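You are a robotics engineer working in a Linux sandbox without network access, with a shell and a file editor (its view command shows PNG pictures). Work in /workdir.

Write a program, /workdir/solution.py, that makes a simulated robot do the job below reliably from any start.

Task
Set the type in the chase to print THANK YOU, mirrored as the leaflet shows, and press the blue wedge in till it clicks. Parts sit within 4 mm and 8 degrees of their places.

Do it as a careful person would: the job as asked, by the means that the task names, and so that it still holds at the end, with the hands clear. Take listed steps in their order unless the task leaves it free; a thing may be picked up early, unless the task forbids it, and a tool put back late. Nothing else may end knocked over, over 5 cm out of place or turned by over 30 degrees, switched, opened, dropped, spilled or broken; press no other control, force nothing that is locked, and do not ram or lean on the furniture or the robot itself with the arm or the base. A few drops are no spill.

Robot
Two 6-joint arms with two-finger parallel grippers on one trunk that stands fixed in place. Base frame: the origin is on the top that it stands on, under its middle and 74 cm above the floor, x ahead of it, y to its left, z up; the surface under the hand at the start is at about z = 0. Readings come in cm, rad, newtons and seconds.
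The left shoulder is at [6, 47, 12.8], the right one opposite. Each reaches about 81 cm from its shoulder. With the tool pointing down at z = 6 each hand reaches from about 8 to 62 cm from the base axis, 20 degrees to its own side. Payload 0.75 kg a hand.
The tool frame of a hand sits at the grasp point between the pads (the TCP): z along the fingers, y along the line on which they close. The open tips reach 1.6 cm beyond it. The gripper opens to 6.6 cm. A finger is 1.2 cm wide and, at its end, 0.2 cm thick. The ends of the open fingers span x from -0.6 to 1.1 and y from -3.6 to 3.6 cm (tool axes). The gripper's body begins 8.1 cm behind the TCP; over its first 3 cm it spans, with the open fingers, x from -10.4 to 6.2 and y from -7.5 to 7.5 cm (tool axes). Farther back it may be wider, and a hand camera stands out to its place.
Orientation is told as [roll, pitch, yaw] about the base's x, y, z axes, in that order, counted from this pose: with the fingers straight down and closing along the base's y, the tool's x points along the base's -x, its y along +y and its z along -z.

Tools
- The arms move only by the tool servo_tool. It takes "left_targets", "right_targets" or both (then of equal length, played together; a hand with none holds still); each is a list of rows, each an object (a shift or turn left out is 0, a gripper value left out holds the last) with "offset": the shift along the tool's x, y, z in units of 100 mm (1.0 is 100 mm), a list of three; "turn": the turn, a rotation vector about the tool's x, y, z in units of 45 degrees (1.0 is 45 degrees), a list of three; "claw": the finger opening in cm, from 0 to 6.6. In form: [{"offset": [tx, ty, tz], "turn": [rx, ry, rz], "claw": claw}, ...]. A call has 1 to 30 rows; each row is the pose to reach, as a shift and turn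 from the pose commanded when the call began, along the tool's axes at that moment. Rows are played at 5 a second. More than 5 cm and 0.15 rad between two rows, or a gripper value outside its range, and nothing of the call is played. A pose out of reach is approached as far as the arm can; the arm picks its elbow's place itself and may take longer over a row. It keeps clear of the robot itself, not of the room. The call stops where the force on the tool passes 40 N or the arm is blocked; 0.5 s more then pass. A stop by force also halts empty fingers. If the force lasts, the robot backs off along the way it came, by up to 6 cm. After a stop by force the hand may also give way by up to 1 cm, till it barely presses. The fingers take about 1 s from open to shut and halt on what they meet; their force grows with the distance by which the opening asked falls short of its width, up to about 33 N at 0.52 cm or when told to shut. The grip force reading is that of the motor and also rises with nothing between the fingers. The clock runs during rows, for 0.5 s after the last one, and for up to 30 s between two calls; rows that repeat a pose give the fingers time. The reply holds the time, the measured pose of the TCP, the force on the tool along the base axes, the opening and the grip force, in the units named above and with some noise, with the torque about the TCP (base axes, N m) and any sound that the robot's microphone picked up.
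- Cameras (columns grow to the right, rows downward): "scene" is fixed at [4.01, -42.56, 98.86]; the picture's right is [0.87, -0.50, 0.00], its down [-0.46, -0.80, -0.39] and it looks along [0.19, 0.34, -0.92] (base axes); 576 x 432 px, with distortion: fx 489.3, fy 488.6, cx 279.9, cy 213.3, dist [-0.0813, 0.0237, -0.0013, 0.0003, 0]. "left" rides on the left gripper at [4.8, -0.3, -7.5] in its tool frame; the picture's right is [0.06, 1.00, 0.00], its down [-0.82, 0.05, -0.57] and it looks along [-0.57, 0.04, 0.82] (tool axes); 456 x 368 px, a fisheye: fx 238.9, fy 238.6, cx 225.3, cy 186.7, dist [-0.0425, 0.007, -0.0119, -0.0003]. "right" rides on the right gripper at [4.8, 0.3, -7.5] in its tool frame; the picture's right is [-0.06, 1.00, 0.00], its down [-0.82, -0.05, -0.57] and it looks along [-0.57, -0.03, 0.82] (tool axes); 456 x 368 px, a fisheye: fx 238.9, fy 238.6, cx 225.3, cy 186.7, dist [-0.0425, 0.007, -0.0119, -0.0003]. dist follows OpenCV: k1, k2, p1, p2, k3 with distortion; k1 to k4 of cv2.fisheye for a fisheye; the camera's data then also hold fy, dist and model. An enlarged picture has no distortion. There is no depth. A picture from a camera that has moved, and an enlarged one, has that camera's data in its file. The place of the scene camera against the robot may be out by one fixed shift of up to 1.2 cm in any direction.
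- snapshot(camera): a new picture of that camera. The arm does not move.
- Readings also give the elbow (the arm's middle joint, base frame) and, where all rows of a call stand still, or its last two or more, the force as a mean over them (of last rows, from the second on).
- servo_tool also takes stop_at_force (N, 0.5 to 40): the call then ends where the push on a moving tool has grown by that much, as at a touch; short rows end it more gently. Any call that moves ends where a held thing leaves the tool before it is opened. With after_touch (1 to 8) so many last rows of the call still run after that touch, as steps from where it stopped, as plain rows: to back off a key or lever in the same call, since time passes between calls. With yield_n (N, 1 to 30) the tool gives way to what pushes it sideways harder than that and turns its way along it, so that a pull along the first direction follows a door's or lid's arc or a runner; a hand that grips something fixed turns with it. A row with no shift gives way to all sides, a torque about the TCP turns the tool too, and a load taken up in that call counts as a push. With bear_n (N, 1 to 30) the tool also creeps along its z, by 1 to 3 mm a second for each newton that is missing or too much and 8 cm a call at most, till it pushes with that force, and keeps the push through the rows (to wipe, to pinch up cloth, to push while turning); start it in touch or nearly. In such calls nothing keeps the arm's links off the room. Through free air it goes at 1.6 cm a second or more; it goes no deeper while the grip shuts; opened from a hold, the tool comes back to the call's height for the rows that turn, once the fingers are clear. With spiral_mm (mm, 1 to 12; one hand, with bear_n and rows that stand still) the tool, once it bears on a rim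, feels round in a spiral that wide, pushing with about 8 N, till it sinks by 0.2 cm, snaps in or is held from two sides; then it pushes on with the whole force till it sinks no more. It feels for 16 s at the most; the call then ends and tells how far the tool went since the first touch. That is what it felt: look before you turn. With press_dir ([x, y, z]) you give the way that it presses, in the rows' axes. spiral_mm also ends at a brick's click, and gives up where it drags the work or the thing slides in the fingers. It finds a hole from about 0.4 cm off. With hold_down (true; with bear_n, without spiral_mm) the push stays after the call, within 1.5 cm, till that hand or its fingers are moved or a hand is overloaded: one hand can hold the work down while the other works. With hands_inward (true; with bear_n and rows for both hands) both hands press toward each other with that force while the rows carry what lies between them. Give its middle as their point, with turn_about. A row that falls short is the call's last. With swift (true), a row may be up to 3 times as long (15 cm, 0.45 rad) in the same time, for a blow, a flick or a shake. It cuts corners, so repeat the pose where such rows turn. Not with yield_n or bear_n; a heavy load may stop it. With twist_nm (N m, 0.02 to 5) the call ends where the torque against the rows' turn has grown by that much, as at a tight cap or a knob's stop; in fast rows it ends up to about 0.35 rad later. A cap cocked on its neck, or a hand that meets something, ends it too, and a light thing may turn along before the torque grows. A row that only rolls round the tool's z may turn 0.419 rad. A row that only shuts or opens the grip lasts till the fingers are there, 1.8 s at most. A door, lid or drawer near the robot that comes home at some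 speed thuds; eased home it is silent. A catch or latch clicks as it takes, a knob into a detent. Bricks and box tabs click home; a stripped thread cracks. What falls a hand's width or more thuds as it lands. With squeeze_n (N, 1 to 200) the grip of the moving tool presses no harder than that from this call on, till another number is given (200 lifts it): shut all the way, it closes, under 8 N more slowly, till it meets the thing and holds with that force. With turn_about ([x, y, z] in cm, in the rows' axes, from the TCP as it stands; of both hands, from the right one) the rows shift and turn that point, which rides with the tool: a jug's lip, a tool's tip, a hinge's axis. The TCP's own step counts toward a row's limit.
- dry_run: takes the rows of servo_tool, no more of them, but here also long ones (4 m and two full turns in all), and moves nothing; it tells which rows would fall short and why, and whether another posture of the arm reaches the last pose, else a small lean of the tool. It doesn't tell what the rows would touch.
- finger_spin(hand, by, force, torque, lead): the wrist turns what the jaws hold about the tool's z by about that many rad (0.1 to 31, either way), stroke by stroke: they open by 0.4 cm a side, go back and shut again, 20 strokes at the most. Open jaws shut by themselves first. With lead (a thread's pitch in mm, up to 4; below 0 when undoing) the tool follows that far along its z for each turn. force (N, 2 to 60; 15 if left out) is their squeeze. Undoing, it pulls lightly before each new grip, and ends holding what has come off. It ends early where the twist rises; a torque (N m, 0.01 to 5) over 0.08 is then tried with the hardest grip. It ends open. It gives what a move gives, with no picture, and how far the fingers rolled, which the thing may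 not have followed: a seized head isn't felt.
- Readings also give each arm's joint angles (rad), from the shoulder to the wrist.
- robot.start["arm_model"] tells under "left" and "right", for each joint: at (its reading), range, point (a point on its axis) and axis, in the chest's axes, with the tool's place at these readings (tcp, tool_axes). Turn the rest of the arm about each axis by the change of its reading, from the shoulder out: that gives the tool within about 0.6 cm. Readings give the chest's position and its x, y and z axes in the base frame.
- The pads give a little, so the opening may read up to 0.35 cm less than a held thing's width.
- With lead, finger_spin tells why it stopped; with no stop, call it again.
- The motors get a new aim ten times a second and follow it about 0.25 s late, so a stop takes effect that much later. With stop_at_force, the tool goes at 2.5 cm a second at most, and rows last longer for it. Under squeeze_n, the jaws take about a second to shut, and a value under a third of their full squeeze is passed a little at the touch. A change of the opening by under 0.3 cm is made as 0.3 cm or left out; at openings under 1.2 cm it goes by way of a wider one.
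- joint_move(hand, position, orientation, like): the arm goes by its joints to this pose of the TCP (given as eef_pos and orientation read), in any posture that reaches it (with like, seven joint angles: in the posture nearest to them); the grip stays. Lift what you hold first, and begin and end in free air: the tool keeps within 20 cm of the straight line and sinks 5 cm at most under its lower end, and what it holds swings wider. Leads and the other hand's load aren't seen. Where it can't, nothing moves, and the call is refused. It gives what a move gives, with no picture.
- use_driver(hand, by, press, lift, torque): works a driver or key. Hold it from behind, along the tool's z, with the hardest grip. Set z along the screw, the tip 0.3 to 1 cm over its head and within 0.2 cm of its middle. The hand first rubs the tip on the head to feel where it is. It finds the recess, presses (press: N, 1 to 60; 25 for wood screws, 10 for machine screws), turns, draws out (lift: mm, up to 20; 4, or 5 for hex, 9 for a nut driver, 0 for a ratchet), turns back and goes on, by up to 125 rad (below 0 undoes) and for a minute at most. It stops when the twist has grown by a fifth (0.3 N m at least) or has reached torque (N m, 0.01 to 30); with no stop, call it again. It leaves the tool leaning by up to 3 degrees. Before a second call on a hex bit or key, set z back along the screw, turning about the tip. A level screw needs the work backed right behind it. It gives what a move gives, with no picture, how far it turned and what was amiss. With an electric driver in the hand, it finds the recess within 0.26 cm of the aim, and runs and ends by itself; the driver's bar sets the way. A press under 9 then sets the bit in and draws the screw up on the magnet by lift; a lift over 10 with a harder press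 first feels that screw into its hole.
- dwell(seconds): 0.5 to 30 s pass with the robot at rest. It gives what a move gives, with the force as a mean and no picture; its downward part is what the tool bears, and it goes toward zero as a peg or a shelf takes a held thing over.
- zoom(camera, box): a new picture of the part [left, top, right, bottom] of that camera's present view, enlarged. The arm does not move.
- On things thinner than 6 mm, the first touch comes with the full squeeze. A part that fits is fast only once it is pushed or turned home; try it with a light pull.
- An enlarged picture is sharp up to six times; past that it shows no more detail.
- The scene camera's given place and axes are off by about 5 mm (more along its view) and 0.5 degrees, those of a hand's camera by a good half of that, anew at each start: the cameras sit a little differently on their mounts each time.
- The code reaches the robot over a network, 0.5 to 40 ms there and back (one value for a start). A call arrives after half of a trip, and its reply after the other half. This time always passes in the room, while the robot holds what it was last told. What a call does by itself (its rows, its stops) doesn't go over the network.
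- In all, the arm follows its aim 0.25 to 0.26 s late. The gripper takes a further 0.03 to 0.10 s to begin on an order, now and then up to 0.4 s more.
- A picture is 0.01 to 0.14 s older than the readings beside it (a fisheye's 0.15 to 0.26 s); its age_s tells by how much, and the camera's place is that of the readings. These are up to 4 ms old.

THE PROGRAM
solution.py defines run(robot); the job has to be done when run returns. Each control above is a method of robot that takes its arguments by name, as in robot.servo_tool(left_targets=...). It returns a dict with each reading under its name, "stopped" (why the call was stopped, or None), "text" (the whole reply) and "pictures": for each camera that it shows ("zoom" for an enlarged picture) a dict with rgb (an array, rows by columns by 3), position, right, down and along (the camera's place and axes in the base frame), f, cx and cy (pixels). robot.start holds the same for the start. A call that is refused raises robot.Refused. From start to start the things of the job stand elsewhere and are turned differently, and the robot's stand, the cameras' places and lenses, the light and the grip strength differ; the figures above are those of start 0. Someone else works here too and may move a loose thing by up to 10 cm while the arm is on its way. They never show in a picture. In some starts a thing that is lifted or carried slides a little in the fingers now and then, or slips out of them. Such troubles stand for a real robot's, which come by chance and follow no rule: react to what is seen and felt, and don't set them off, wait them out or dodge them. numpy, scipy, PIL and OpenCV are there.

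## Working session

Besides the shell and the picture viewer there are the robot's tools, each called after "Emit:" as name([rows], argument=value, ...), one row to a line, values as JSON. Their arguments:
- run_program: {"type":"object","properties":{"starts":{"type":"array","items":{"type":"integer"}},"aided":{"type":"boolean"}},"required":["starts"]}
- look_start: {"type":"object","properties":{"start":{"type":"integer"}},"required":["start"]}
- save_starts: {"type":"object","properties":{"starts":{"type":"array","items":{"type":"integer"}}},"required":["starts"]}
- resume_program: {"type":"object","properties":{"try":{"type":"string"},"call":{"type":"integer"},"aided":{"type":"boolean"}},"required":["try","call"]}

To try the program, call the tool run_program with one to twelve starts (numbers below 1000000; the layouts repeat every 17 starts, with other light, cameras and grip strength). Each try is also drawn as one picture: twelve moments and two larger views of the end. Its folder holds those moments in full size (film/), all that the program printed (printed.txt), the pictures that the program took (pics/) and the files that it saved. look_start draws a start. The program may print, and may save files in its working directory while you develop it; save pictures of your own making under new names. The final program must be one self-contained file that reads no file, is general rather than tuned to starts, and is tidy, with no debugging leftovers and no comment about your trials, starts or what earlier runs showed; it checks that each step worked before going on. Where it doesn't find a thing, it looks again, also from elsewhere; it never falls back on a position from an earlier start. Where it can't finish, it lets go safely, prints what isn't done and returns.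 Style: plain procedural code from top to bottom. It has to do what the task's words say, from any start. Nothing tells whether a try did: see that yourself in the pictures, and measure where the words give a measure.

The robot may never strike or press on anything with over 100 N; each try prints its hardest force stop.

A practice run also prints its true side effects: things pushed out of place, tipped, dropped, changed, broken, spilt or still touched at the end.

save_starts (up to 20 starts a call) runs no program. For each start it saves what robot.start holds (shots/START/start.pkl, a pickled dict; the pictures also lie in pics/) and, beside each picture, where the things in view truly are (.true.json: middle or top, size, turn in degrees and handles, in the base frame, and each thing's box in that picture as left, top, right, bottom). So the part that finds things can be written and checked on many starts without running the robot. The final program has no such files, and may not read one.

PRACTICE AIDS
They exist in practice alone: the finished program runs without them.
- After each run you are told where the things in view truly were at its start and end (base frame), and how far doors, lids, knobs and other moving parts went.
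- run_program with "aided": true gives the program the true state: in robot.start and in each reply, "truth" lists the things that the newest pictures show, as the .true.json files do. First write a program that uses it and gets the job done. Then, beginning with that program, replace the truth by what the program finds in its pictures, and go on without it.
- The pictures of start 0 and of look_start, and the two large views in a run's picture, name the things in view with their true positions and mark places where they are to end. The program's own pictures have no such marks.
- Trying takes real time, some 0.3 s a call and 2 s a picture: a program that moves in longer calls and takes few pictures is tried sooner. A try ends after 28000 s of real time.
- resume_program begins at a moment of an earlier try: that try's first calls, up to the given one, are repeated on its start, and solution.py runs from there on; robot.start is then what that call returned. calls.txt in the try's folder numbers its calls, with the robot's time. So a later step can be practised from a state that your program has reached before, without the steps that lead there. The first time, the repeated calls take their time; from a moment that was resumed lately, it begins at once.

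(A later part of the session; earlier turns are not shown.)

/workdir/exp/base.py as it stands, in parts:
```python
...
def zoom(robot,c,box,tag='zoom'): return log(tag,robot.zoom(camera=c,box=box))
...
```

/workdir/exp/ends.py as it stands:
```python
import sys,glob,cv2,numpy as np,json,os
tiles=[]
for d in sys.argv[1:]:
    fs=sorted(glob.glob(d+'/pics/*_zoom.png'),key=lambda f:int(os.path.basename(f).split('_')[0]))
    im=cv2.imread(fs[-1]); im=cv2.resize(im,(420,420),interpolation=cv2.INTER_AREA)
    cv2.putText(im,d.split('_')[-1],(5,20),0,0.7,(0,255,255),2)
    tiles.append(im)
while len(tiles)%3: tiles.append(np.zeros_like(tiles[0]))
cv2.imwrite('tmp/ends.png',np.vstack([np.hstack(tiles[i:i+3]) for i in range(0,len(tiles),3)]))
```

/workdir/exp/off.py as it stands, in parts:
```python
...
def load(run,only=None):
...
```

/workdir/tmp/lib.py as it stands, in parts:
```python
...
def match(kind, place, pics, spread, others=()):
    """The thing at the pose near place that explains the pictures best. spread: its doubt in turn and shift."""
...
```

Emit:
run_program(starts=[113,118], aided=true)

```text
start 113: the program ran to its end; ended at 1242 s after 692 calls; force stops 0; side effects: none; picture: runs/031_start113/film.png
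truly, at the start (base frame, cm): letter t type block middle [20.4, 21.0, 2.0], turned 154.0 degrees; letter h type block middle [32.2, -27.2, 2.0], turned -61.0 degrees; letter a type block middle [20.5, -19.3, 2.0], turned 3.0 degrees; letter n type block middle [17.6, -5.3, 1.7], turned -89.0 degrees; letter k type block middle [29.2, -33.7, 2.0], turned -25.0 degrees; heart type block middle [18.8, -30.4, 2.0], turned 17.0 degrees; letter y type block middle [18.7, 28.5, 2.0], turned -30.0 degrees; letter o type block middle [36.0, 16.9, 2.0], turned -5.0 degrees; letter u type block middle [35.1, 28.1, 2.0], turned 1.0 degrees; heart type block middle [25.8, 26.0, 2.0], turned -137.0 degrees; walnut spacing bar middle [36.5, -23.0, 1.6], turned -88.0 degrees; blue locking wedge middle [42.5, -5.9, 1.6], turned 116.0 degrees; letter e type block middle [23.0, -28.9, 2.0], turned 1.0 degrees; letter v type block middle [23.0, 10.5, 2.0], turned -86.0 degrees; letter l type block middle [29.2, -16.5, 2.0], turned -176.0 degrees
truly, at the end (base frame, cm): letter t type block middle [33.2, -7.9, 2.3], turned -90.0 degrees; letter h type block middle [33.2, -5.6, 2.3], turned 90.0 degrees; letter a type block middle [33.2, -3.2, 2.3], turned -90.0 degrees; letter n type block middle [33.2, -0.8, 2.3], turned -90.0 degrees; letter k type block middle [33.2, 1.6, 2.3], turned -90.0 degrees; heart type block middle [28.6, -7.8, 2.3], turned -90.0 degrees; letter y type block middle [28.6, -5.3, 2.3], turned -90.0 degrees; letter o type block middle [28.6, -2.9, 2.3], turned -90.0 degrees; letter u type block middle [28.6, -0.7, 2.3], turned -90.0 degrees; heart type block middle [28.6, 1.6, 2.3], turned -90.0 degrees; walnut spacing bar middle [30.9, -3.0, 1.9],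 turned 90.0 degrees; blue locking wedge middle [26.2, -3.0, 2.7], turned -90.0 degrees; letter e type block middle [23.0, -28.9, 2.0], turned 1.0 degrees; letter l type block middle [29.2, -16.5, 2.0], turned -176.0 degrees
THANK YOU is set and the wedge has clicked in
real 772 cpu 113 mem 267

start 118: the program ran to its end; ended at 1248 s after 707 calls; force stops 0; side effects: none; picture: runs/031_start118/film.png
truly, at the start (base frame, cm): letter t type block middle [28.1, 7.8, 2.0], turned 120.0 degrees; letter h type block middle [19.8, -7.3, 2.0], turned -162.0 degrees; letter a type block middle [18.9, -26.2, 2.0], turned 170.0 degrees; letter n type block middle [16.1, -14.3, 1.2], turned -111.0 degrees; letter k type block middle [17.5, -32.4, 1.7], turned 113.0 degrees; heart type block middle [37.9, -38.3, 2.0], turned 118.0 degrees; letter y type block middle [19.5, 18.1, 2.0], turned 35.0 degrees; letter o type block middle [34.1, 23.4, 2.0], turned 75.0 degrees; letter u type block middle [35.6, 9.6, 2.0], turned 95.0 degrees; heart type block middle [41.7, 15.5, 2.0], turned -107.0 degrees; walnut spacing bar middle [42.8, -28.5, 1.6], turned -96.0 degrees; blue locking wedge middle [42.0, -15.1, 1.6], turned 93.0 degrees; steel chase middle [29.3, -8.0, 1.6], turned -90.0 degrees; type project board middle [32.5, -8.0, 0.4], turned -90.0 degrees; letter l type block middle [29.2, -21.5, 2.0], turned -176.0 degrees; letter v type block middle [23.0, 5.5, 2.0], turned -86.0 degrees
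truly, at the end (base frame, cm): letter t type block middle [33.3, -13.0, 2.3], turned -90.0 degrees; letter h type block middle [33.3, -10.7, 2.3], turned -90.0 degrees; letter a type block middle [33.3, -8.3, 2.3], turned -90.0 degrees; letter n type block middle [33.3, -5.8, 2.3], turned 90.0 degrees; letter k type block middle [33.3, -3.4, 2.3], turned -90.0 degrees; heart type block middle [28.7, -12.8, 2.3], turned -90.0 degrees; letter y type block middle [28.7, -10.4, 2.3], turned -90.0 degrees; letter o type block middle [28.7, -8.0, 2.3], turned -90.0 degrees; letter u type block middle [28.7, -5.8, 2.3], turned -90.0 degrees; heart type block middle [28.7, -3.5, 2.3], turned -90.0 degrees; walnut spacing bar middle [31.0, -8.0, 1.9], turned 90.0 degrees; blue locking wedge middle [26.3, -8.1, 2.7], turned -90.0 degrees; letter e type block middle [23.0, -33.9, 2.0], turned 1.0 degrees; letter l type block middle [29.2, -21.5, 2.0], turned -176.0 degrees
THANK YOU is set and the wedge has clicked in
real 784 cpu 116 mem 267
```

```bash
cd /workdir && cp tmp/final_v2.py solution.py && md5sum solution.py && cat > exp/sheet.py <<'EOF'
import sys,glob,cv2,numpy as np,os
d,a,b=sys.argv[1],int(sys.argv[2]),int(sys.argv[3])
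fs=sorted(glob.glob(d+'/pics/*_zoom.png'),key=lambda f:int(os.path.basename(f).split('_')[0]))
tiles=[]
for f in fs:
    n=int(os.path.basename(f).split('_')[0])
    if a<=n<=b:
        im=cv2.resize(cv2.imread(f),(130,130),interpolation=cv2.INTER_AREA); cv2.putText(im,str(n),(2,14),0,0.5,(0,255,255),2); tiles.append(im)
while len(tiles)%10: tiles.append(np.zeros_like(tiles[0]))
cv2.imwrite(sys.argv[4],np.vstack([np.hstack(tiles[i:i+10]) for i in range(0,len(tiles),10)]))
EOF
python3 exp/sheet.py runs/028_start113 430 735 tmp/s1.png; python3 exp/sheet.py runs/029_start118 560 720 tmp/s2.png
```

```text
ff2cfa8d77d9fe5ae5f2eb8287c1bf81  solution.py
```

View /workdir/tmp/s1.png

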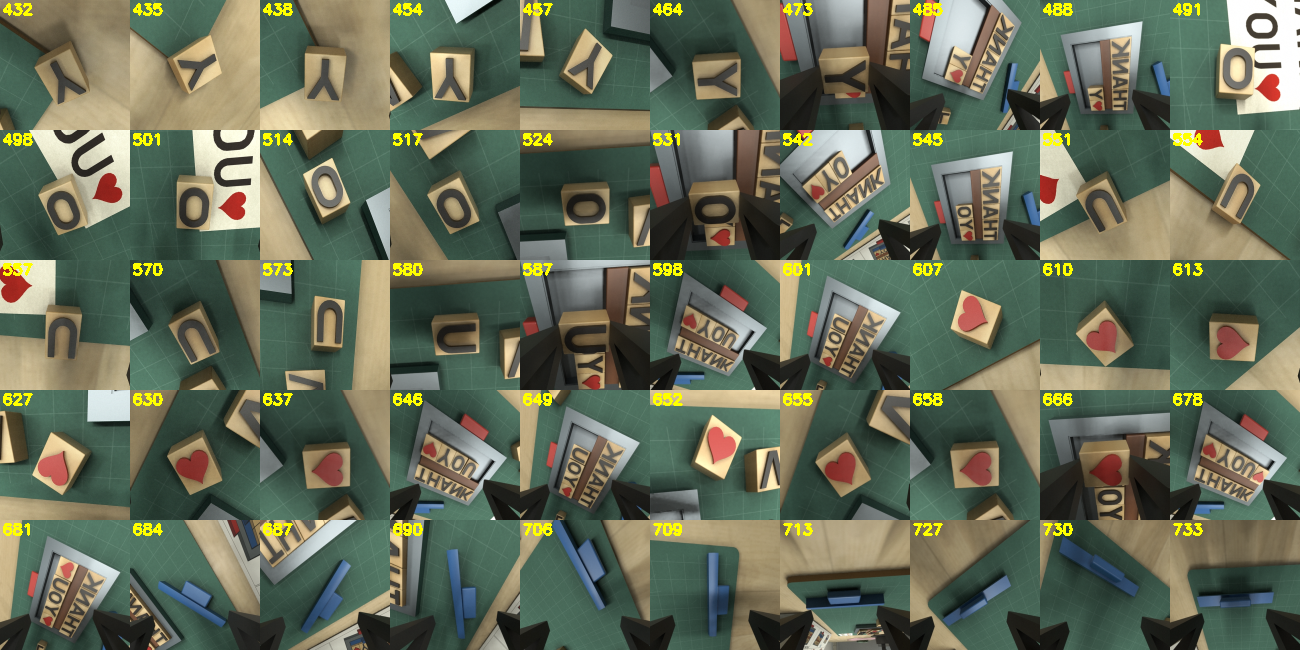

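View /workdir/tmp/s2.png

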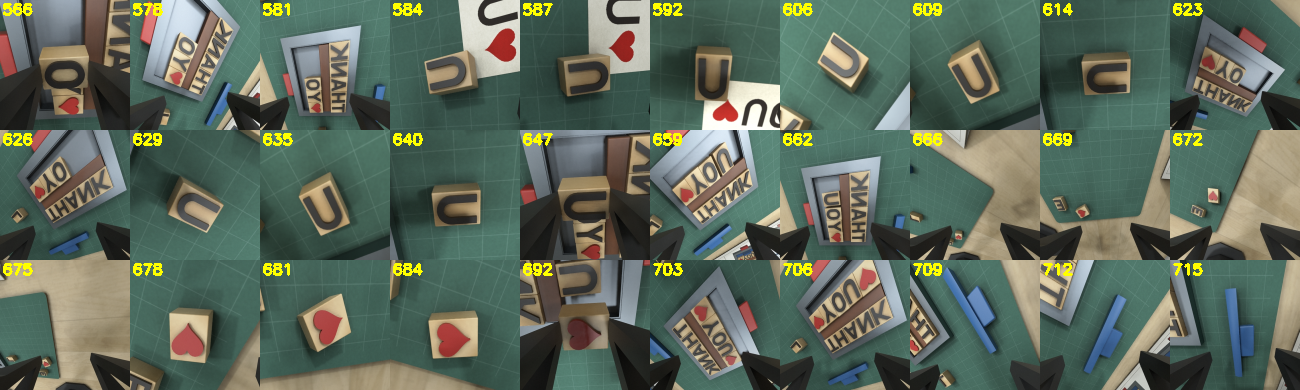

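```bash
cd /workdir && python3 - <<'EOF'
import glob,os
for d,pics in (('runs/028_start113',(637,658)),('runs/029_start118',(614,640))):
    ns=sorted(int(os.path.basename(f).split('_')[0]) for f in glob.glob(d+'/pics/*_zoom.png'))
    L=[l.split() for l in open(d+'/calls.txt')]
    z=[i for i,l in enumerate(L) if l[3]=='zoom']
    print(d,len(ns),len(z))
    for p in pics:
        i=z[ns.index(p)]
        print(' pic',p,' | '.join('%s +%.1f %s'%(L[k][0],float(L[k][1])-float(L[k-1][1]),L[k][3][:5]) for k in range(i,i+9)))
EOF
```

```text
runs/028_start113 138 138
 pic 637 585 +0.0 zoom | 586 +2.3 servo | 587 +2.3 servo | 588 +1.7 servo | 589 +1.8 servo | 590 +2.1 servo | 591 +1.5 servo | 592 +0.1 dry_r | 593 +2.6 servo
 pic 658 606 +0.0 zoom | 607 +2.1 servo | 608 +2.3 servo | 609 +1.6 servo | 610 +1.9 servo | 611 +0.1 dry_r | 612 +5.1 servo | 613 +2.5 servo | 614 +0.0 zoom
runs/029_start118 144 144
 pic 614 564 +0.0 zoom | 565 +2.3 servo | 566 +2.6 servo | 567 +1.9 servo | 568 +2.1 servo | 569 +2.1 servo | 570 +1.5 servo | 571 +0.2 dry_r | 572 +3.1 servo
 pic 640 589 +0.0 zoom | 590 +2.1 servo | 591 +2.3 servo | 592 +1.9 servo | 593 +1.9 servo | 594 +0.1 dry_r | 595 +4.9 servo | 596 +0.0 zoom | 597 +1.4 servo
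```

```bash
cd /workdir && cat > solution.py <<'EOF'
def run(robot):
    s = robot.start
    print(s["text"][:900])
    for name in ("right",):
        r = robot.zoom(camera=name, box=[130, 80, 330, 280])
    for t in r.get("truth", []):
        if abs(t["centre"][0] - s["right_eef_pos"][0]) < 6 and abs(t["centre"][1] - s["right_eef_pos"][1]) < 7:
            print(t["name"], t["centre"], t["yaw"], t["tilt"])
EOF
echo ok
```

```text
ok
```

Emit:
resume_program(try="028_start113", call=589, aided=true)

```text
start 113: the program ran to its end; ended at 1039 s after 1 calls; force stops 0; side effects: none; picture: runs/032_start113/film.png
truly, at the start (base frame, cm): letter t type block middle [20.4, 21.0, 2.0], turned 154.0 degrees; letter h type block middle [32.2, -27.2, 2.0], turned -61.0 degrees; letter a type block middle [20.5, -19.3, 2.0], turned 3.0 degrees; letter n type block middle [17.6, -5.3, 1.7], turned -89.0 degrees; letter k type block middle [29.2, -33.7, 2.0], turned -25.0 degrees; heart type block middle [18.8, -30.4, 2.0], turned 17.0 degrees; letter y type block middle [18.7, 28.5, 2.0], turned -30.0 degrees; letter o type block middle [36.0, 16.9, 2.0], turned -5.0 degrees; letter u type block middle [35.1, 28.1, 2.0], turned 1.0 degrees; heart type block middle [25.8, 26.0, 2.0], turned -137.0 degrees; walnut spacing bar middle [36.5, -23.0, 1.6], turned -88.0 degrees; blue locking wedge middle [42.5, -5.9, 1.6], turned 116.0 degrees; letter e type block middle [23.0, -28.9, 2.0], turned 1.0 degrees; letter v type block middle [23.0, 10.5, 2.0], turned -86.0 degrees; letter l type block middle [29.2, -16.5, 2.0], turned -176.0 degrees
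truly, at the end (base frame, cm): letter t type block middle [33.2, -7.9, 2.3], turned -90.0 degrees; letter h type block middle [33.2, -5.7, 2.3], turned -90.0 degrees; letter a type block middle [33.2, -3.2, 2.3], turned -90.0 degrees; letter n type block middle [33.2, -0.8, 2.3], turned 90.0 degrees; letter k type block middle [33.2, 1.6, 2.3], turned -90.0 degrees; heart type block middle [28.5, -7.8, 2.3], turned -90.0 degrees; letter y type block middle [28.5, -5.3, 2.3], turned -90.0 degrees; letter o type block middle [28.5, -3.0, 2.3], turned -90.0 degrees; letter u type block middle [28.5, -0.6, 2.3], turned -91.0 degrees; heart type block middle [21.5, 6.1, 2.0], turned 60.0 degrees; walnut spacing bar middle [30.9, -3.0, 1.9], turned 90.0 degrees; blue locking wedge middle [42.5, -5.9, 1.6], turned 116.0 degrees; letter v type block middle [23.0, 10.5, 2.0], turned -86.0 degrees; steel chase middle [29.3, -3.0, 1.6], turned -90.0 degrees; type project board middle [32.5, -3.0, 0.4], turned -90.0 degrees; letter l type block middle [29.2, -16.5, 2.0], turned -176.0 degrees
clock: 1039.1
left_eef_pos: [25.24, 52.7, 24.32]
left_orientation: [-0.082, 0.007, -0.04]
left_ft_force: [4.8, 1.1, 0.1]
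left_moment: [0.04, -0.1, -0.03]
left_gripper_width: 6.59
left_grip_force: 0.0
left_joint angles: [-0.36, -0.499, 0.0, 1.995, 0.073, 1.684, -0.393]
left_elbow: [-2.6, 43.79, 42.0]
right_eef_pos: [22.24, 5.82, 4.48]
right_orientation: [-0.061, 0.016, 0.991]
right_ft_force: [6.5, 20.9, 0.0]
right_moment: [-0.38, 0.01, 0.01]
right_gripper_width: 4.19
right_grip_force: 0.1
right_joint angles: [1.292, 0.834, 0.0, 0.874, -0.054, 1.468, 0.305]
right_elbow: [13.22, -21.82, 28.5]
right joints allow a turn about the tool's z of: [2.618, -3.316]
chest position: [-0.0, -0.0, 12.8]
chest axes: [[1.0, 0.0, 0.0], [0.0, 1.0, 0.0], [0.0, 0.0, 1.0]]
heart type block [21.5, 6.1, 2.0] 60.0 0
letter v type block [23.0, 10.5, 2.0] -86.0 0
```

Emit:
resume_program(try="029_start118", call=568, aided=true)

```text
start 118: the program ran to its end; ended at 1012 s after 1 calls; force stops 0; side effects: none; picture: runs/033_start118/film.png
truly, at the start (base frame, cm): letter t type block middle [28.1, 7.8, 2.0], turned 120.0 degrees; letter h type block middle [19.8, -7.3, 2.0], turned -162.0 degrees; letter a type block middle [18.9, -26.2, 2.0], turned 170.0 degrees; letter n type block middle [16.1, -14.3, 1.2], turned -111.0 degrees; letter k type block middle [17.5, -32.4, 1.7], turned 113.0 degrees; heart type block middle [37.9, -38.3, 2.0], turned 118.0 degrees; letter y type block middle [19.5, 18.1, 2.0], turned 35.0 degrees; letter o type block middle [34.1, 23.4, 2.0], turned 75.0 degrees; letter u type block middle [35.6, 9.6, 2.0], turned 95.0 degrees; heart type block middle [41.7, 15.5, 2.0], turned -107.0 degrees; walnut spacing bar middle [42.8, -28.5, 1.6], turned -96.0 degrees; blue locking wedge middle [42.0, -15.1, 1.6], turned 93.0 degrees; steel chase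 middle [29.3, -8.0, 1.6], turned -90.0 degrees; type project board middle [32.5, -8.0, 0.4], turned -90.0 degrees; letter l type block middle [29.2, -21.5, 2.0], turned -176.0 degrees; letter v type block middle [23.0, 5.5, 2.0], turned -86.0 degrees
truly, at the end (base frame, cm): letter t type block middle [33.2, -13.0, 2.3], turned -90.0 degrees; heart type block middle [28.2, -36.4, 2.0], turned 111.0 degrees; letter y type block middle [28.5, -10.3, 2.3], turned -90.0 degrees; letter o type block middle [28.6, -8.0, 2.3], turned -90.0 degrees; letter u type block middle [29.6, 4.0, 2.0], turned 0.0 degrees; heart type block middle [28.5, -12.8, 2.3], turned -90.0 degrees; walnut spacing bar middle [30.9, -8.1, 1.9], turned 90.0 degrees; blue locking wedge middle [42.0, -15.1, 1.6], turned 93.0 degrees; letter v type block middle [23.0, 5.5, 2.0], turned -86.0 degrees; steel chase middle [29.3, -8.1, 1.6], turned -90.0 degrees; type project board middle [32.5, -8.0, 0.4], turned -90.0 degrees; letter l type block middle [29.2, -21.5, 2.0], turned -176.0 degrees; type setting leaflet middle [60.4, -10.0, 13.3], turned -94.0 degrees
clock: 1011.7
left_eef_pos: [25.76, 52.41, 24.08]
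left_orientation: [-0.112, -0.014, 0.047]
left_ft_force: [4.2, 1.1, 0.3]
left_moment: [0.09, -0.1, 0.0]
left_gripper_width: 6.61
left_grip_force: 0.1
left_joint angles: [-0.374, -0.499, 0.0, 2.005, 0.11, 1.658, -0.319]
left_elbow: [-2.49, 43.71, 42.01]
right_eef_pos: [29.84, 4.37, 4.72]
right_orientation: [0.016, -0.021, 0.077]
right_ft_force: [9.8, 20.1, 0.4]
right_moment: [-0.23, 0.17, 0.01]
right_gripper_width: 4.17
right_grip_force: 0.1
right_joint angles: [1.14, 0.843, 0.0, 0.85, -0.01, 1.426, 1.063]
right_elbow: [17.0, -23.12, 28.3]
right joints allow a turn about the tool's z of: [1.92, -4.014]
chest position: [0.01, -0.01, 12.81]
chest axes: [[1.0, 0.0, 0.0], [0.0, 1.0, 0.0], [0.0, 0.0, 1.0]]
letter u type block [29.6, 4.0, 2.0] 0.0 0
```

```bash
cd /workdir && cp tmp/final_v2.py solution.py && export OMP_NUM_THREADS=1 OPENBLAS_NUM_THREADS=1 && python3 - <<'EOF'
import pickle,glob,numpy as np
np.set_printoptions(precision=1,suppress=True,linewidth=200)
tot=0; grow=[]
for f in sorted(glob.glob('runs/0[23][0-9]_*/log.pkl')):
    try: D=pickle.load(open(f,'rb'))
    except Exception as e: print(f,'bad'); continue
    C=D['calls']; tot+=1
    for i,c in enumerate(C):
        if i==0: continue
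        arm=max(('left','right'),key=lambda a:np.linalg.norm(np.array(c[a+'_eef_pos'])-C[i-1][a+'_eef_pos']))
        p,p0=np.array(c[arm+'_eef_pos']),np.array(C[i-1][arm+'_eef_pos'])
        F,F0=np.array(c[arm+'_ft_force']),np.array(C[i-1][arm+'_ft_force'])
        if c['stopped']:
            print(f[5:-8],'c',i+1,arm,p0,'->',p,'F',F0,'->',F,str(c['stopped'])[:40])
        elif p0[2]-p[2]>1 and p[2]<6 and np.linalg.norm((p-p0)[:2])<2:
            grow.append((np.linalg.norm(F-F0),np.linalg.norm(F),F[2]))
g=np.array(grow); print(tot,'runs',len(g),'descents; change of force pct 50/90/99/max',np.percentile(g[:,0],[50,90,99,100]),'abs',np.percentile(g[:,1],[50,90,99,100]))
EOF
```

```text
31 runs 1232 descents; change of force pct 50/90/99/max [ 8.3 20.3 33.2 46.1] abs [ 5.6  9.1 19.6 24.6]
```

```bash
cd /workdir && cat > solution.py <<'EOF'
def run(robot):
    s = robot.start
    print("stopped:", s.get("stopped"))
    print([l for l in s["text"].split("\n") if not l.startswith(("left", "chest"))])
EOF
export OMP_NUM_THREADS=1 OPENBLAS_NUM_THREADS=1 && python3 - <<'EOF'
import pickle,glob,numpy as np,re
np.set_printoptions(precision=2,suppress=True,linewidth=200)
# picks in the logged runs that needed the second descent
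n=0;m=0
for d in sorted(glob.glob('runs/024_*')+glob.glob('runs/031_*')+glob.glob('runs/027_*')):
    D=pickle.load(open(d+'/log.pkl','rb')); C=D['calls']
    for l in open(d+'/log.txt'):
        k=re.match(r'\[\d+\|c(\d+)\|p\d+\] pick (\S+) (\S+) tilt (\d+)',l)
        if not k: continue
        i,arm=int(k[1]),k[3]; n+=1
        seq=C[i:i+4]
        if len(seq)==4 and abs(seq[2][arm+'_gripper_width']-seq[1][arm+'_gripper_width'])<0.3 and seq[2][arm+'_eef_pos'][2]>seq[1][arm+'_eef_pos'][2]+0.3 and seq[3][arm+'_eef_pos'][2]<seq[2][arm+'_eef_pos'][2]-0.3:
            m+=1
            print(d[5:],k[2],arm,'tilt',k[4],' | '.join('%s F%s'%(np.array(c[arm+'_eef_pos']),np.round(c[arm+'_ft_force']).astype(int)) for c in seq[1:]))
print(n,'picks',m,'with a second descent')
EOF
```

```text
024_start104 T right tilt 0 [28.6  -0.06  3.96] F[2 4 5] | [28.81 -0.18  5.03] F[ 0 -1 -6] | [28.78 -0.19  3.86] F[2 3 5]
024_start104 N right tilt 0 [34.95 -0.32  3.3 ] F[3 5 3] | [34.9  -0.06  5.64] F[ 4  9 -3] | [34.76 -0.07  3.77] F[2 4 5]
024_start105 T right tilt 0 [21.77  1.1   3.87] F[1 4 4] | [21.83  1.2   5.11] F[ 4 10 -3] | [21.79  0.94  3.43] F[ -2 -10   0]
024_start105 U right tilt 0 [21.63  1.06  3.18] F[2 4 4] | [21.7   1.19  5.04] F[-1 -1 -7] | [21.79  1.05  3.63] F[2 3 4]
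024_start109 O right tilt 0 [21.77  5.11  3.55] F[2 3 4] | [21.54  5.18  4.79] F[ 1 -1 -7] | [21.51  5.17  3.53] F[0 3 5]
024_start110 U right tilt 0 [34.62  1.62  3.45] F[-3 -5  2] | [34.69  1.61  5.09] F[ 0  0 -7] | [34.7   1.63  3.73] F[3 4 4]
024_start110 heart right tilt 0 [35.53  1.12  3.28] F[3 6 2] | [35.56  1.28  5.22] F[ 4  5 -5] | [35.71  1.24  4.08] F[1 4 5]
027_start49 Y right tilt 0 [19.47 -8.83  4.68] F[-1 -3 17] | [19.4  -8.82  5.44] F[-1 -1 -8] | [19.38 -8.77  4.63] F[ 1  0 19]
027_start49 Y right tilt 0 [19.43 -8.85  4.29] F[ 1  0 12] | [19.32 -8.86  5.45] F[-1 -1 -7] | [19.36 -8.83  4.12] F[ 0  2 11]
027_start50 T right tilt 17 [27.42  7.98  3.88] F[-2 -4  3] | [27.04  7.59  4.85] F[ 6 17 -4] | [27.36  7.7   3.44] F[ -6 -19   1]
027_start50 O right tilt 0 [29.63  4.59  3.68] F[4 9 4] | [29.72  4.48  5.43] F[-1 -2 -7] | [29.78  4.64  4.24] F[2 6 5]
027_start54 K right tilt 0 [ 42.54 -32.85   3.81] F[2 1 5] | [ 42.56 -32.94   5.31] F[-1  0 -8] | [ 42.66 -32.96   3.73] F[3 2 6]
027_start54 heart right tilt 0 [ 18.81 -12.84   3.5 ] F[ 0 -1  4] | [ 18.83 -12.58   5.14] F[-1  1 -8] | [ 18.8  -12.69   3.78] F[0 2 6]
027_start55 wedge left tilt 17 [35.92 -2.72  2.54] F[ 2 -5  9] | [35.4  -2.72  4.02] F[-1  3 -7] | [35.96 -3.1   3.18] F[-6  8  3]
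027_start58 U right tilt 0 [30.28  4.68  3.16] F[ -4 -10   1] | [30.23  4.67  4.87] F[ 0  0 -6] | [30.36  4.51  3.24] F[-4 -6  2]
031_start118 O right tilt 0 [29.29  4.22  3.55] F[ 5 10  4] | [29.55  4.31  5.81] F[-1 -1 -8] | [29.53  4.17  4.2 ] F[0 3 5]
031_start118 U right tilt 0 [29.45  4.26  3.83] F[4 9 3] | [29.52  4.43  5.59] F[-1 -2 -6] | [29.58  4.4   4.16] F[2 5 5]
315 picks 17 with a second descent
```

Emit:
resume_program(try="029_start118", call=568, aided=false)

```text
start 118: the program ran to its end; ended at 1012 s after 0 calls; force stops 0; side effects: none; picture: runs/034_start118/film.png
truly, at the start (base frame, cm): letter t type block middle [28.1, 7.8, 2.0], turned 120.0 degrees; letter h type block middle [19.8, -7.3, 2.0], turned -162.0 degrees; letter a type block middle [18.9, -26.2, 2.0], turned 170.0 degrees; letter n type block middle [16.1, -14.3, 1.2], turned -111.0 degrees; letter k type block middle [17.5, -32.4, 1.7], turned 113.0 degrees; heart type block middle [37.9, -38.3, 2.0], turned 118.0 degrees; letter y type block middle [19.5, 18.1, 2.0], turned 35.0 degrees; letter o type block middle [34.1, 23.4, 2.0], turned 75.0 degrees; letter u type block middle [35.6, 9.6, 2.0], turned 95.0 degrees; heart type block middle [41.7, 15.5, 2.0], turned -107.0 degrees; walnut spacing bar middle [42.8, -28.5, 1.6], turned -96.0 degrees; blue locking wedge middle [42.0, -15.1, 1.6], turned 93.0 degrees; steel chase middle [29.3, -8.0, 1.6], turned -90.0 degrees; type project board middle [32.5, -8.0, 0.4], turned -90.0 degrees; letter l type block middle [29.2, -21.5, 2.0], turned -176.0 degrees; letter v type block middle [23.0, 5.5, 2.0], turned -86.0 degrees
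truly, at the end (base frame, cm): letter t type block middle [33.2, -13.0, 2.3], turned -90.0 degrees; letter n type block middle [33.2, -5.8, 2.3], turned -90.0 degrees; letter k type block middle [33.2, -3.4, 2.3], turned -90.0 degrees; heart type block middle [28.2, -36.4, 2.0], turned 111.0 degrees; letter y type block middle [28.5, -10.3, 2.3], turned -90.0 degrees; letter o type block middle [28.6, -8.0, 2.3], turned -90.0 degrees; letter u type block middle [29.6, 4.0, 2.0], turned 0.0 degrees; heart type block middle [28.5, -12.8, 2.3], turned -90.0 degrees; walnut spacing bar middle [30.9, -8.1, 1.9], turned 90.0 degrees; blue locking wedge middle [42.0, -15.1, 1.6], turned 93.0 degrees; letter v type block middle [23.0, 5.5, 2.0], turned -86.0 degrees; steel chase middle [29.3, -8.1, 1.6], turned -90.0 degrees; type project board middle [32.5, -8.0, 0.4], turned -90.0 degrees; letter l type block middle [29.2, -21.5, 2.0], turned -176.0 degrees; type setting leaflet middle [60.4, -10.0, 13.3], turned -94.0 degrees
stopped: None
['clock: 1011.7', 'right_eef_pos: [29.84, 4.37, 4.72]', 'right_orientation: [0.016, -0.021, 0.077]', 'right_ft_force: [9.8, 20.1, 0.4]', 'right_moment: [-0.23, 0.17, 0.01]', 'right_gripper_width: 4.17', 'right_grip_force: 0.1', 'right_joint angles: [1.14, 0.843, 0.0, 0.85, -0.01, 1.426, 1.063]', 'right_elbow: [17.0, -23.12, 28.3]', "right joints allow a turn about the tool's z of: [1.92, -4.014]"]
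```

```bash
cd /workdir && cp tmp/final_v2.py solution.py && md5sum solution.py && cmp solution.py runs/030_start127/solution.py && python3 -m py_compile solution.py && python3 -c "print([(n,n%17) for n in (4021,58733,120456,333333,470118,702950,999001)])"
```

```text
ff2cfa8d77d9fe5ae5f2eb8287c1bf81  solution.py
[(4021, 9), (58733, 15), (120456, 11), (333333, 14), (470118, 0), (702950, 0), (999001, 13)]
```

Emit:
run_program(starts=[4029,58733,120449,333333,470119,702957,999001], aided=false)

```text
start 4029: the program ran to its end; ended at 1141 s after 635 calls; force stops 0; side effects: none; picture: runs/035_start4029/film.png
truly, at the start (base frame, cm): letter t type block middle [29.5, 12.3, 2.0], turned 176.0 degrees; letter h type block middle [30.7, -48.4, 2.0], turned -157.0 degrees; letter a type block middle [42.0, -49.3, 2.0], turned -153.0 degrees; letter n type block middle [34.2, 6.2, 2.0], turned -92.0 degrees; letter k type block middle [17.6, -10.9, 1.7], turned -68.0 degrees; heart type block middle [49.3, -43.0, 1.2], turned 112.0 degrees; letter y type block middle [17.7, 9.9, 1.7], turned -90.0 degrees; letter o type block middle [27.9, 6.1, 2.0], turned 138.0 degrees; letter u type block middle [41.8, 5.9, 2.0], turned -4.0 degrees; heart type block middle [19.2, -21.7, 2.0], turned 90.0 degrees; walnut spacing bar middle [36.9, -36.5, 1.6], turned -107.0 degrees; blue locking wedge middle [42.3, -38.0, 2.4], turned -92.0 degrees; letter v type block middle [23.0, -4.5, 2.0], turned -86.0 degrees; steel chase middle [29.3, -18.0, 1.6], turned -90.0 degrees; type project board middle [32.5, -18.0, 0.4], turned -90.0 degrees; letter l type block middle [29.2, -31.5, 2.0], turned -176.0 degrees
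truly, at the end (base frame, cm): letter t type block middle [33.3, -23.0, 2.3], turned -90.0 degrees; letter h type block middle [33.3, -20.7, 2.3], turned 90.0 degrees; letter a type block middle [33.3, -18.3, 2.3], turned -90.0 degrees; letter n type block middle [33.3, -15.9, 2.3], turned -90.0 degrees; letter k type block middle [33.3, -13.4, 2.3], turned -90.0 degrees; heart type block middle [28.7, -13.4, 2.3], turned -90.0 degrees; letter y type block middle [28.7, -20.4, 2.3], turned -90.0 degrees; letter o type block middle [28.7, -18.0, 2.3], turned -90.0 degrees; letter u type block middle [28.7, -15.8, 2.3], turned -90.0 degrees; heart type block middle [28.7, -22.8, 2.3], turned -90.0 degrees; walnut spacing bar middle [31.0, -18.1, 1.9], turned 90.0 degrees; blue locking wedge middle [26.3, -18.1, 2.7], turned 90.0 degrees; letter e type block middle [23.0, -43.9, 2.0], turned 1.0 degrees; letter l type block middle [29.2, -31.5, 2.0], turned -176.0 degrees; steel chase middle [29.5, -18.1, 1.6], turned -90.0 degrees; type project board middle [32.5, -18.0, 0.4], turned -90.0 degrees
THANK YOU is set and the wedge has clicked in

start 58733: the program ran to its end; ended at 1171 s after 648 calls; force stops 0; side effects: none; picture: runs/035_start58733/film.png
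truly, at the start (base frame, cm): letter t type block middle [17.6, 1.4, 1.7], turned -71.0 degrees; letter h type block middle [42.2, -31.8, 2.0], turned 81.0 degrees; letter a type block middle [36.3, -39.1, 2.0], turned 128.0 degrees; letter n type block middle [16.8, 12.0, 1.5], turned 25.0 degrees; letter k type block middle [30.2, -33.5, 2.0], turned -31.0 degrees; heart type block middle [37.6, -34.0, 2.0], turned -169.0 degrees; letter y type block middle [19.9, -9.6, 2.0], turned -176.0 degrees; letter o type block middle [38.6, 15.7, 2.0], turned -136.0 degrees; letter u type block middle [32.9, 8.0, 2.0], turned -34.0 degrees; heart type block middle [18.9, -4.4, 2.0], turned -57.0 degrees; walnut spacing bar middle [44.0, -22.2, 1.6], turned -99.0 degrees; blue locking wedge middle [38.1, -14.2, 1.6], turned -88.0 degrees; letter v type block middle [23.0, 5.5, 2.0], turned -86.0 degrees; letter l type block middle [29.2, -21.5, 2.0], turned -176.0 degrees; steel chase middle [29.3, -8.0, 1.6], turned -90.0 degrees; type project board middle [32.5, -8.0, 0.4], turned -90.0 degrees
truly, at the end (base frame, cm): letter t type block middle [33.4, -12.9, 2.3], turned -90.0 degrees; letter h type block middle [33.4, -10.6, 2.3], turned -90.0 degrees; letter a type block middle [33.3, -8.2, 2.3], turned -90.0 degrees; letter n type block middle [33.3, -5.7, 2.3], turned -90.0 degrees; letter k type block middle [33.3, -3.3, 2.3], turned -90.0 degrees; heart type block middle [28.7, -3.4, 2.3], turned -90.0 degrees; letter y type block middle [28.7, -10.3, 2.3], turned -90.0 degrees; letter o type block middle [28.7, -7.9, 2.3], turned -90.0 degrees; letter u type block middle [28.7, -5.7, 2.3], turned -90.0 degrees; heart type block middle [28.8, -12.8, 2.3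], turned -90.0 degrees; walnut spacing bar middle [31.0, -8.0, 1.9], turned 90.0 degrees; blue locking wedge middle [26.3, -8.0, 2.7], turned 91.0 degrees; letter e type block middle [23.0, -33.9, 2.0], turned 1.0 degrees; letter l type block middle [29.2, -21.5, 2.0], turned -176.0 degrees
THANK YOU is set and the wedge has clicked in

start 120449: the program ran to its end; ended at 1244 s after 671 calls; force stops 0; side effects: none; picture: runs/035_start120449/film.png
truly, at the start (base frame, cm): letter t type block middle [13.3, 26.6, 2.0], turned 21.0 degrees; letter h type block middle [6.7, -31.8, 1.2], turned -20.0 degrees; letter a type block middle [33.9, -23.5, 2.0], turned 11.0 degrees; letter n type block middle [21.8, 19.6, 2.0], turned 27.0 degrees; letter k type block middle [25.4, -27.9, 2.0], turned -73.0 degrees; heart type block middle [5.9, -18.9, 1.2], turned 70.0 degrees; letter y type block middle [7.9, 26.7, 1.8], turned 59.0 degrees; letter o type block middle [16.2, 33.3, 2.0], turned 99.0 degrees; letter u type block middle [7.1, -10.7, 1.6], turned -80.0 degrees; heart type block middle [25.2, 28.9, 2.0], turned 165.0 degrees; walnut spacing bar middle [28.3, -3.1, 1.6], turned -93.0 degrees; blue locking wedge middle [37.0, -2.4, 1.1], turned -91.0 degrees; letter v type block middle [13.0, 15.5, 2.0], turned -86.0 degrees; letter e type block middle [13.0, -23.9, 2.0], turned 1.0 degrees; type project board middle [22.5, 2.0, 0.4], turned -90.0 degrees; steel chase middle [19.3, 2.0, 1.6], turned -90.0 degrees
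truly, at the end (base frame, cm): letter t type block middle [23.3, -3.4, 2.3], turned -90.0 degrees; letter h type block middle [23.3, -1.1, 2.3], turned 90.0 degrees; letter a type block middle [23.3, 1.3, 2.3], turned -90.0 degrees; letter n type block middle [23.3, 3.7, 2.3], turned 90.0 degrees; letter k type block middle [23.3, 6.2, 2.3], turned -90.0 degrees; heart type block middle [18.7, 6.1, 2.3], turned -90.0 degrees; letter y type block middle [18.7, -0.8, 2.3], turned -90.0 degrees; letter o type block middle [18.7, 1.6, 2.3], turned -90.0 degrees; letter u type block middle [18.7, 3.8, 2.3], turned -90.0 degrees; heart type block middle [18.7, -3.2, 2.3], turned -90.0 degrees; walnut spacing bar middle [21.0, 1.5, 1.9], turned 90.0 degrees; blue locking wedge middle [16.3, 1.5, 2.7], turned 90.0 degrees; letter e type block middle [13.0, -23.9, 2.0], turned 1.0 degrees
THANK YOU is set and the wedge has clicked in

start 333333: the program ran to its end; ended at 1138 s after 622 calls; force stops 0; side effects: none; picture: runs/035_start333333/film.png
truly, at the start (base frame, cm): letter t type block middle [35.9, 26.9, 2.0], turned -38.0 degrees; letter h type block middle [33.3, -32.3, 1.5], turned 175.0 degrees; letter a type block middle [14.2, 6.0, 2.0], turned -141.0 degrees; letter n type block middle [31.0, 13.1, 2.0], turned -115.0 degrees; letter k type block middle [25.2, -24.1, 2.0], turned 2.0 degrees; heart type block middle [14.7, -7.4, 2.0], turned 94.0 degrees; letter y type block middle [20.0, 26.7, 2.0], turned -122.0 degrees; letter o type block middle [19.7, 33.0, 2.0], turned 139.0 degrees; letter u type block middle [12.4, -3.2, 1.2], turned 2.0 degrees; heart type block middle [30.7, 35.6, 1.5], turned -6.0 degrees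; walnut spacing bar middle [31.5, -18.0, 1.6], turned -88.0 degrees; blue locking wedge middle [37.7, -11.4, 1.6], turned 69.0 degrees; letter e type block middle [18.0, -23.9, 2.0], turned 1.0 degrees; letter l type block middle [24.2, -11.5, 2.0], turned -176.0 degrees; letter v type block middle [18.0, 15.5, 2.0], turned -86.0 degrees
truly, at the end (base frame, cm): letter t type block middle [28.3, -3.3, 2.3], turned -90.0 degrees; letter h type block middle [28.3, -1.1, 2.3], turned 90.0 degrees; letter a type block middle [28.3, 1.3, 2.3], turned -90.0 degrees; letter n type block middle [28.3, 3.8, 2.3], turned 90.0 degrees; letter k type block middle [28.3, 6.3, 2.3], turned -90.0 degrees; heart type block middle [23.7, -3.2, 2.3], turned -90.0 degrees; letter y type block middle [23.7, -0.7, 2.3], turned -90.0 degrees; letter o type block middle [23.7, 1.7, 2.3], turned -90.0 degrees; letter u type block middle [23.7, 3.9, 2.3], turned -90.0 degrees; heart type block middle [23.7, 6.2, 2.3], turned -90.0 degrees; walnut spacing bar middle [26.0, 1.6, 1.9], turned 90.0 degrees; blue locking wedge middle [21.3, 1.6, 2.7], turned -90.0 degrees; letter e type block middle [18.0, -23.9, 2.0], turned 1.0 degrees
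THANK YOU is set and the wedge has clicked in

start 470119: the program ran to its end; ended at 1225 s after 683 calls; force stops 0; side effects: none; picture: runs/035_start470119/film.png
truly, at the start (base frame, cm): letter t type block middle [17.6, 11.0, 1.7], turned 58.0 degrees; letter h type block middle [20.0, -43.5, 2.0], turned 1.0 degrees; letter a type block middle [36.0, -47.6, 1.3], turned -36.0 degrees; letter n type block middle [18.8, -6.3, 2.0], turned 144.0 degrees; letter k type block middle [24.0, -32.7, 2.0], turned 48.0 degrees; heart type block middle [44.4, -42.9, 2.0], turned 62.0 degrees; letter y type block middle [18.9, 4.8, 2.0], turned -171.0 degrees; letter o type block middle [35.1, 6.7, 2.0], turned 127.0 degrees; letter u type block middle [35.9, 13.5, 2.0], turned 52.0 degrees; heart type block middle [27.0, 16.0, 2.0], turned 2.0 degrees; walnut spacing bar middle [37.7, -31.6, 1.6], turned -97.0 degrees; blue locking wedge middle [46.8, -26.8, 1.6], turned 75.0 degrees; steel chase middle [29.3, -13.0, 1.6], turned -90.0 degrees; type project board middle [32.5, -13.0, 0.4], turned -90.0 degrees; letter l type block middle [29.2, -26.5, 2.0], turned -176.0 degrees; letter v type block middle [23.0, 0.5, 2.0], turned -86.0 degrees
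truly, at the end (base frame, cm): letter t type block middle [33.3, -17.9, 2.3], turned -90.0 degrees; letter h type block middle [33.2, -15.7, 2.3], turned 90.0 degrees; letter a type block middle [33.2, -13.2, 2.3], turned -90.0 degrees; letter n type block middle [33.2, -10.8, 2.3], turned -90.0 degrees; letter k type block middle [33.2, -8.4, 2.3], turned -90.0 degrees; heart type block middle [28.6, -8.4, 2.3], turned -90.0 degrees; letter y type block middle [28.6, -15.3, 2.3], turned -90.0 degrees; letter o type block middle [28.6, -13.0, 2.3], turned 90.0 degrees; letter u type block middle [28.6, -10.8, 2.3], turned -90.0 degrees; heart type block middle [28.6, -17.8, 2.3], turned -90.0 degrees; walnut spacing bar middle [30.9, -13.1, 1.9], turned 90.0 degrees; blue locking wedge middle [26.2, -13.1, 2.7], turned -90.0 degrees; letter e type block middle [23.0, -38.9, 2.0], turned 1.0 degrees; letter l type block middle [29.2, -26.5, 2.0], turned -176.0 degrees
THANK YOU is set and the wedge has clicked in

start 702957: the program ran to its end; ended at 1208 s after 680 calls; force stops 0; side effects: none; picture: runs/035_start702957/film.png
truly, at the start (base frame, cm): letter t type block middle [17.1, 14.4, 1.5], turned 78.0 degrees; letter h type block middle [18.6, -26.9, 2.0], turned -165.0 degrees; letter a type block middle [33.7, -49.2, 2.0], turned -134.0 degrees; letter n type block middle [15.3, -8.8, 1.2], turned -158.0 degrees; letter k type block middle [28.5, -46.4, 2.0], turned -101.0 degrees; heart type block middle [42.9, -42.2, 2.0], turned 67.0 degrees; letter y type block middle [38.3, 12.2, 2.0], turned 28.0 degrees; letter o type block middle [31.7, 13.3, 2.0], turned 103.0 degrees; letter u type block middle [30.4,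 3.9, 2.0], turned 127.0 degrees; heart type block middle [24.9, 11.9, 2.0], turned 65.0 degrees; walnut spacing bar middle [36.5, -38.0, 1.6], turned -88.0 degrees; blue locking wedge middle [41.3, -25.8, 1.6], turned -96.0 degrees; steel chase middle [29.3, -18.0, 1.6], turned -90.0 degrees; type project board middle [32.5, -18.0, 0.4], turned -90.0 degrees; letter v type block middle [23.0, -4.5, 2.0], turned -86.0 degrees; letter l type block middle [29.2, -31.5, 2.0], turned -176.0 degrees
truly, at the end (base frame, cm): letter t type block middle [33.3, -22.9, 2.3], turned -90.0 degrees; letter h type block middle [33.3, -20.6, 2.3], turned 90.0 degrees; letter a type block middle [33.3, -18.2, 2.3], turned -90.0 degrees; letter n type block middle [33.3, -15.8, 2.3], turned 90.0 degrees; letter k type block middle [33.3, -13.3, 2.3], turned -90.0 degrees; heart type block middle [28.7, -22.7, 2.3], turned -90.0 degrees; letter y type block middle [28.7, -20.3, 2.3], turned -90.0 degrees; letter o type block middle [28.7, -17.9, 2.3], turned -90.0 degrees; letter u type block middle [28.7, -15.7, 2.3], turned -90.0 degrees; heart type block middle [28.7, -13.4, 2.3], turned -90.0 degrees; walnut spacing bar middle [31.0, -18.0, 1.9], turned 90.0 degrees; blue locking wedge middle [26.2, -18.0, 2.7], turned 90.0 degrees; letter e type block middle [23.0, -43.9, 2.0], turned 1.0 degrees; letter l type block middle [29.2, -31.5, 2.0], turned -176.0 degrees; steel chase middle [29.4, -18.0, 1.6], turned -90.0 degrees; type project board middle [32.5, -18.0, 0.4], turned -90.0 degrees
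THANK YOU is set and the wedge has clicked in

start 999001: the program ran to its end; ended at 1224 s after 682 calls; force stops 0; side effects: none; picture: runs/035_start999001/film.png
truly, at the start (base frame, cm): letter t type block middle [36.4, 13.6, 2.0], turned -99.0 degrees; letter h type block middle [27.2, -42.2, 2.0], turned 79.0 degrees; letter a type block middle [35.0, -41.7, 2.0], turned 49.0 degrees; letter n type block middle [19.0, 15.4, 1.6], turned -168.0 degrees; letter k type block middle [17.1, -14.6, 1.6], turned -58.0 degrees; heart type block middle [31.6, -52.2, 1.2], turned -103.0 degrees; letter y type block middle [19.0, 2.7, 2.0], turned -139.0 degrees; letter o type block middle [35.4, 8.6, 2.0], turned 135.0 degrees; letter u type block middle [29.5, -7.5, 2.0], turned 14.0 degrees; heart type block middle [15.7, 8.2, 1.2], turned 105.0 degrees; walnut spacing bar middle [43.9, -25.0, 1.6], turned 134.0 degrees; blue locking wedge middle [43.3, -37.7, 1.6], turned -80.0 degrees; letter v type block middle [23.0, -4.5, 2.0], turned -86.0 degrees; steel chase middle [29.3, -18.0, 1.6], turned -90.0 degrees; type project board middle [32.5, -18.0, 0.4], turned -90.0 degrees; letter l type block middle [29.2, -31.5, 2.0], turned -176.0 degrees
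truly, at the end (base frame, cm): letter t type block middle [33.2, -23.1, 2.3], turned -90.0 degrees; letter h type block middle [33.2, -20.9, 2.3], turned -90.0 degrees; letter a type block middle [33.2, -18.5, 2.3], turned -90.0 degrees; letter n type block middle [33.2, -16.0, 2.3], turned 90.0 degrees; letter k type block middle [33.2, -13.6, 2.3], turned -90.0 degrees; heart type block middle [28.6, -23.0, 2.3], turned -90.0 degrees; letter y type block middle [28.6, -20.5, 2.3], turned -90.0 degrees; letter o type block middle [28.6, -18.1, 2.3], turned 90.0 degrees; letter u type block middle [28.6, -15.9, 2.3], turned -90.0 degrees; heart type block middle [28.6, -13.6, 2.3], turned -90.0 degrees; walnut spacing bar middle [30.9, -18.3, 1.9], turned -90.0 degrees; blue locking wedge middle [26.2, -18.3, 2.7], turned 90.0 degrees; letter e type block middle [23.0, -43.9, 2.0], turned 1.0 degrees; letter l type block middle [29.2, -31.5, 2.0], turned -176.0 degrees; steel chase middle [29.3, -18.3, 1.6], turned -90.0 degrees; type project board middle [32.5, -18.0, 0.4], turned -90.0 degrees
THANK YOU is set and the wedge has clicked in
```

```bash
cd /workdir && python3 exp/ends.py runs/035_* && md5sum solution.py runs/035_start999001/solution.py && cat runs/028_*/printed.txt runs/029_*/printed.txt runs/030_*/printed.txt runs/035_*/printed.txt | sort | uniq -c
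```

```text
ff2cfa8d77d9fe5ae5f2eb8287c1bf81  solution.py
ff2cfa8d77d9fe5ae5f2eb8287c1bf81  runs/035_start999001/solution.py
     24 THANK YOU is set and the wedge has clicked in
      3 setting the T: the part has been moved
      1 setting the U: the fingers met something on their way to the part
      1 setting the heart: the fingers met something on their way to the part
```

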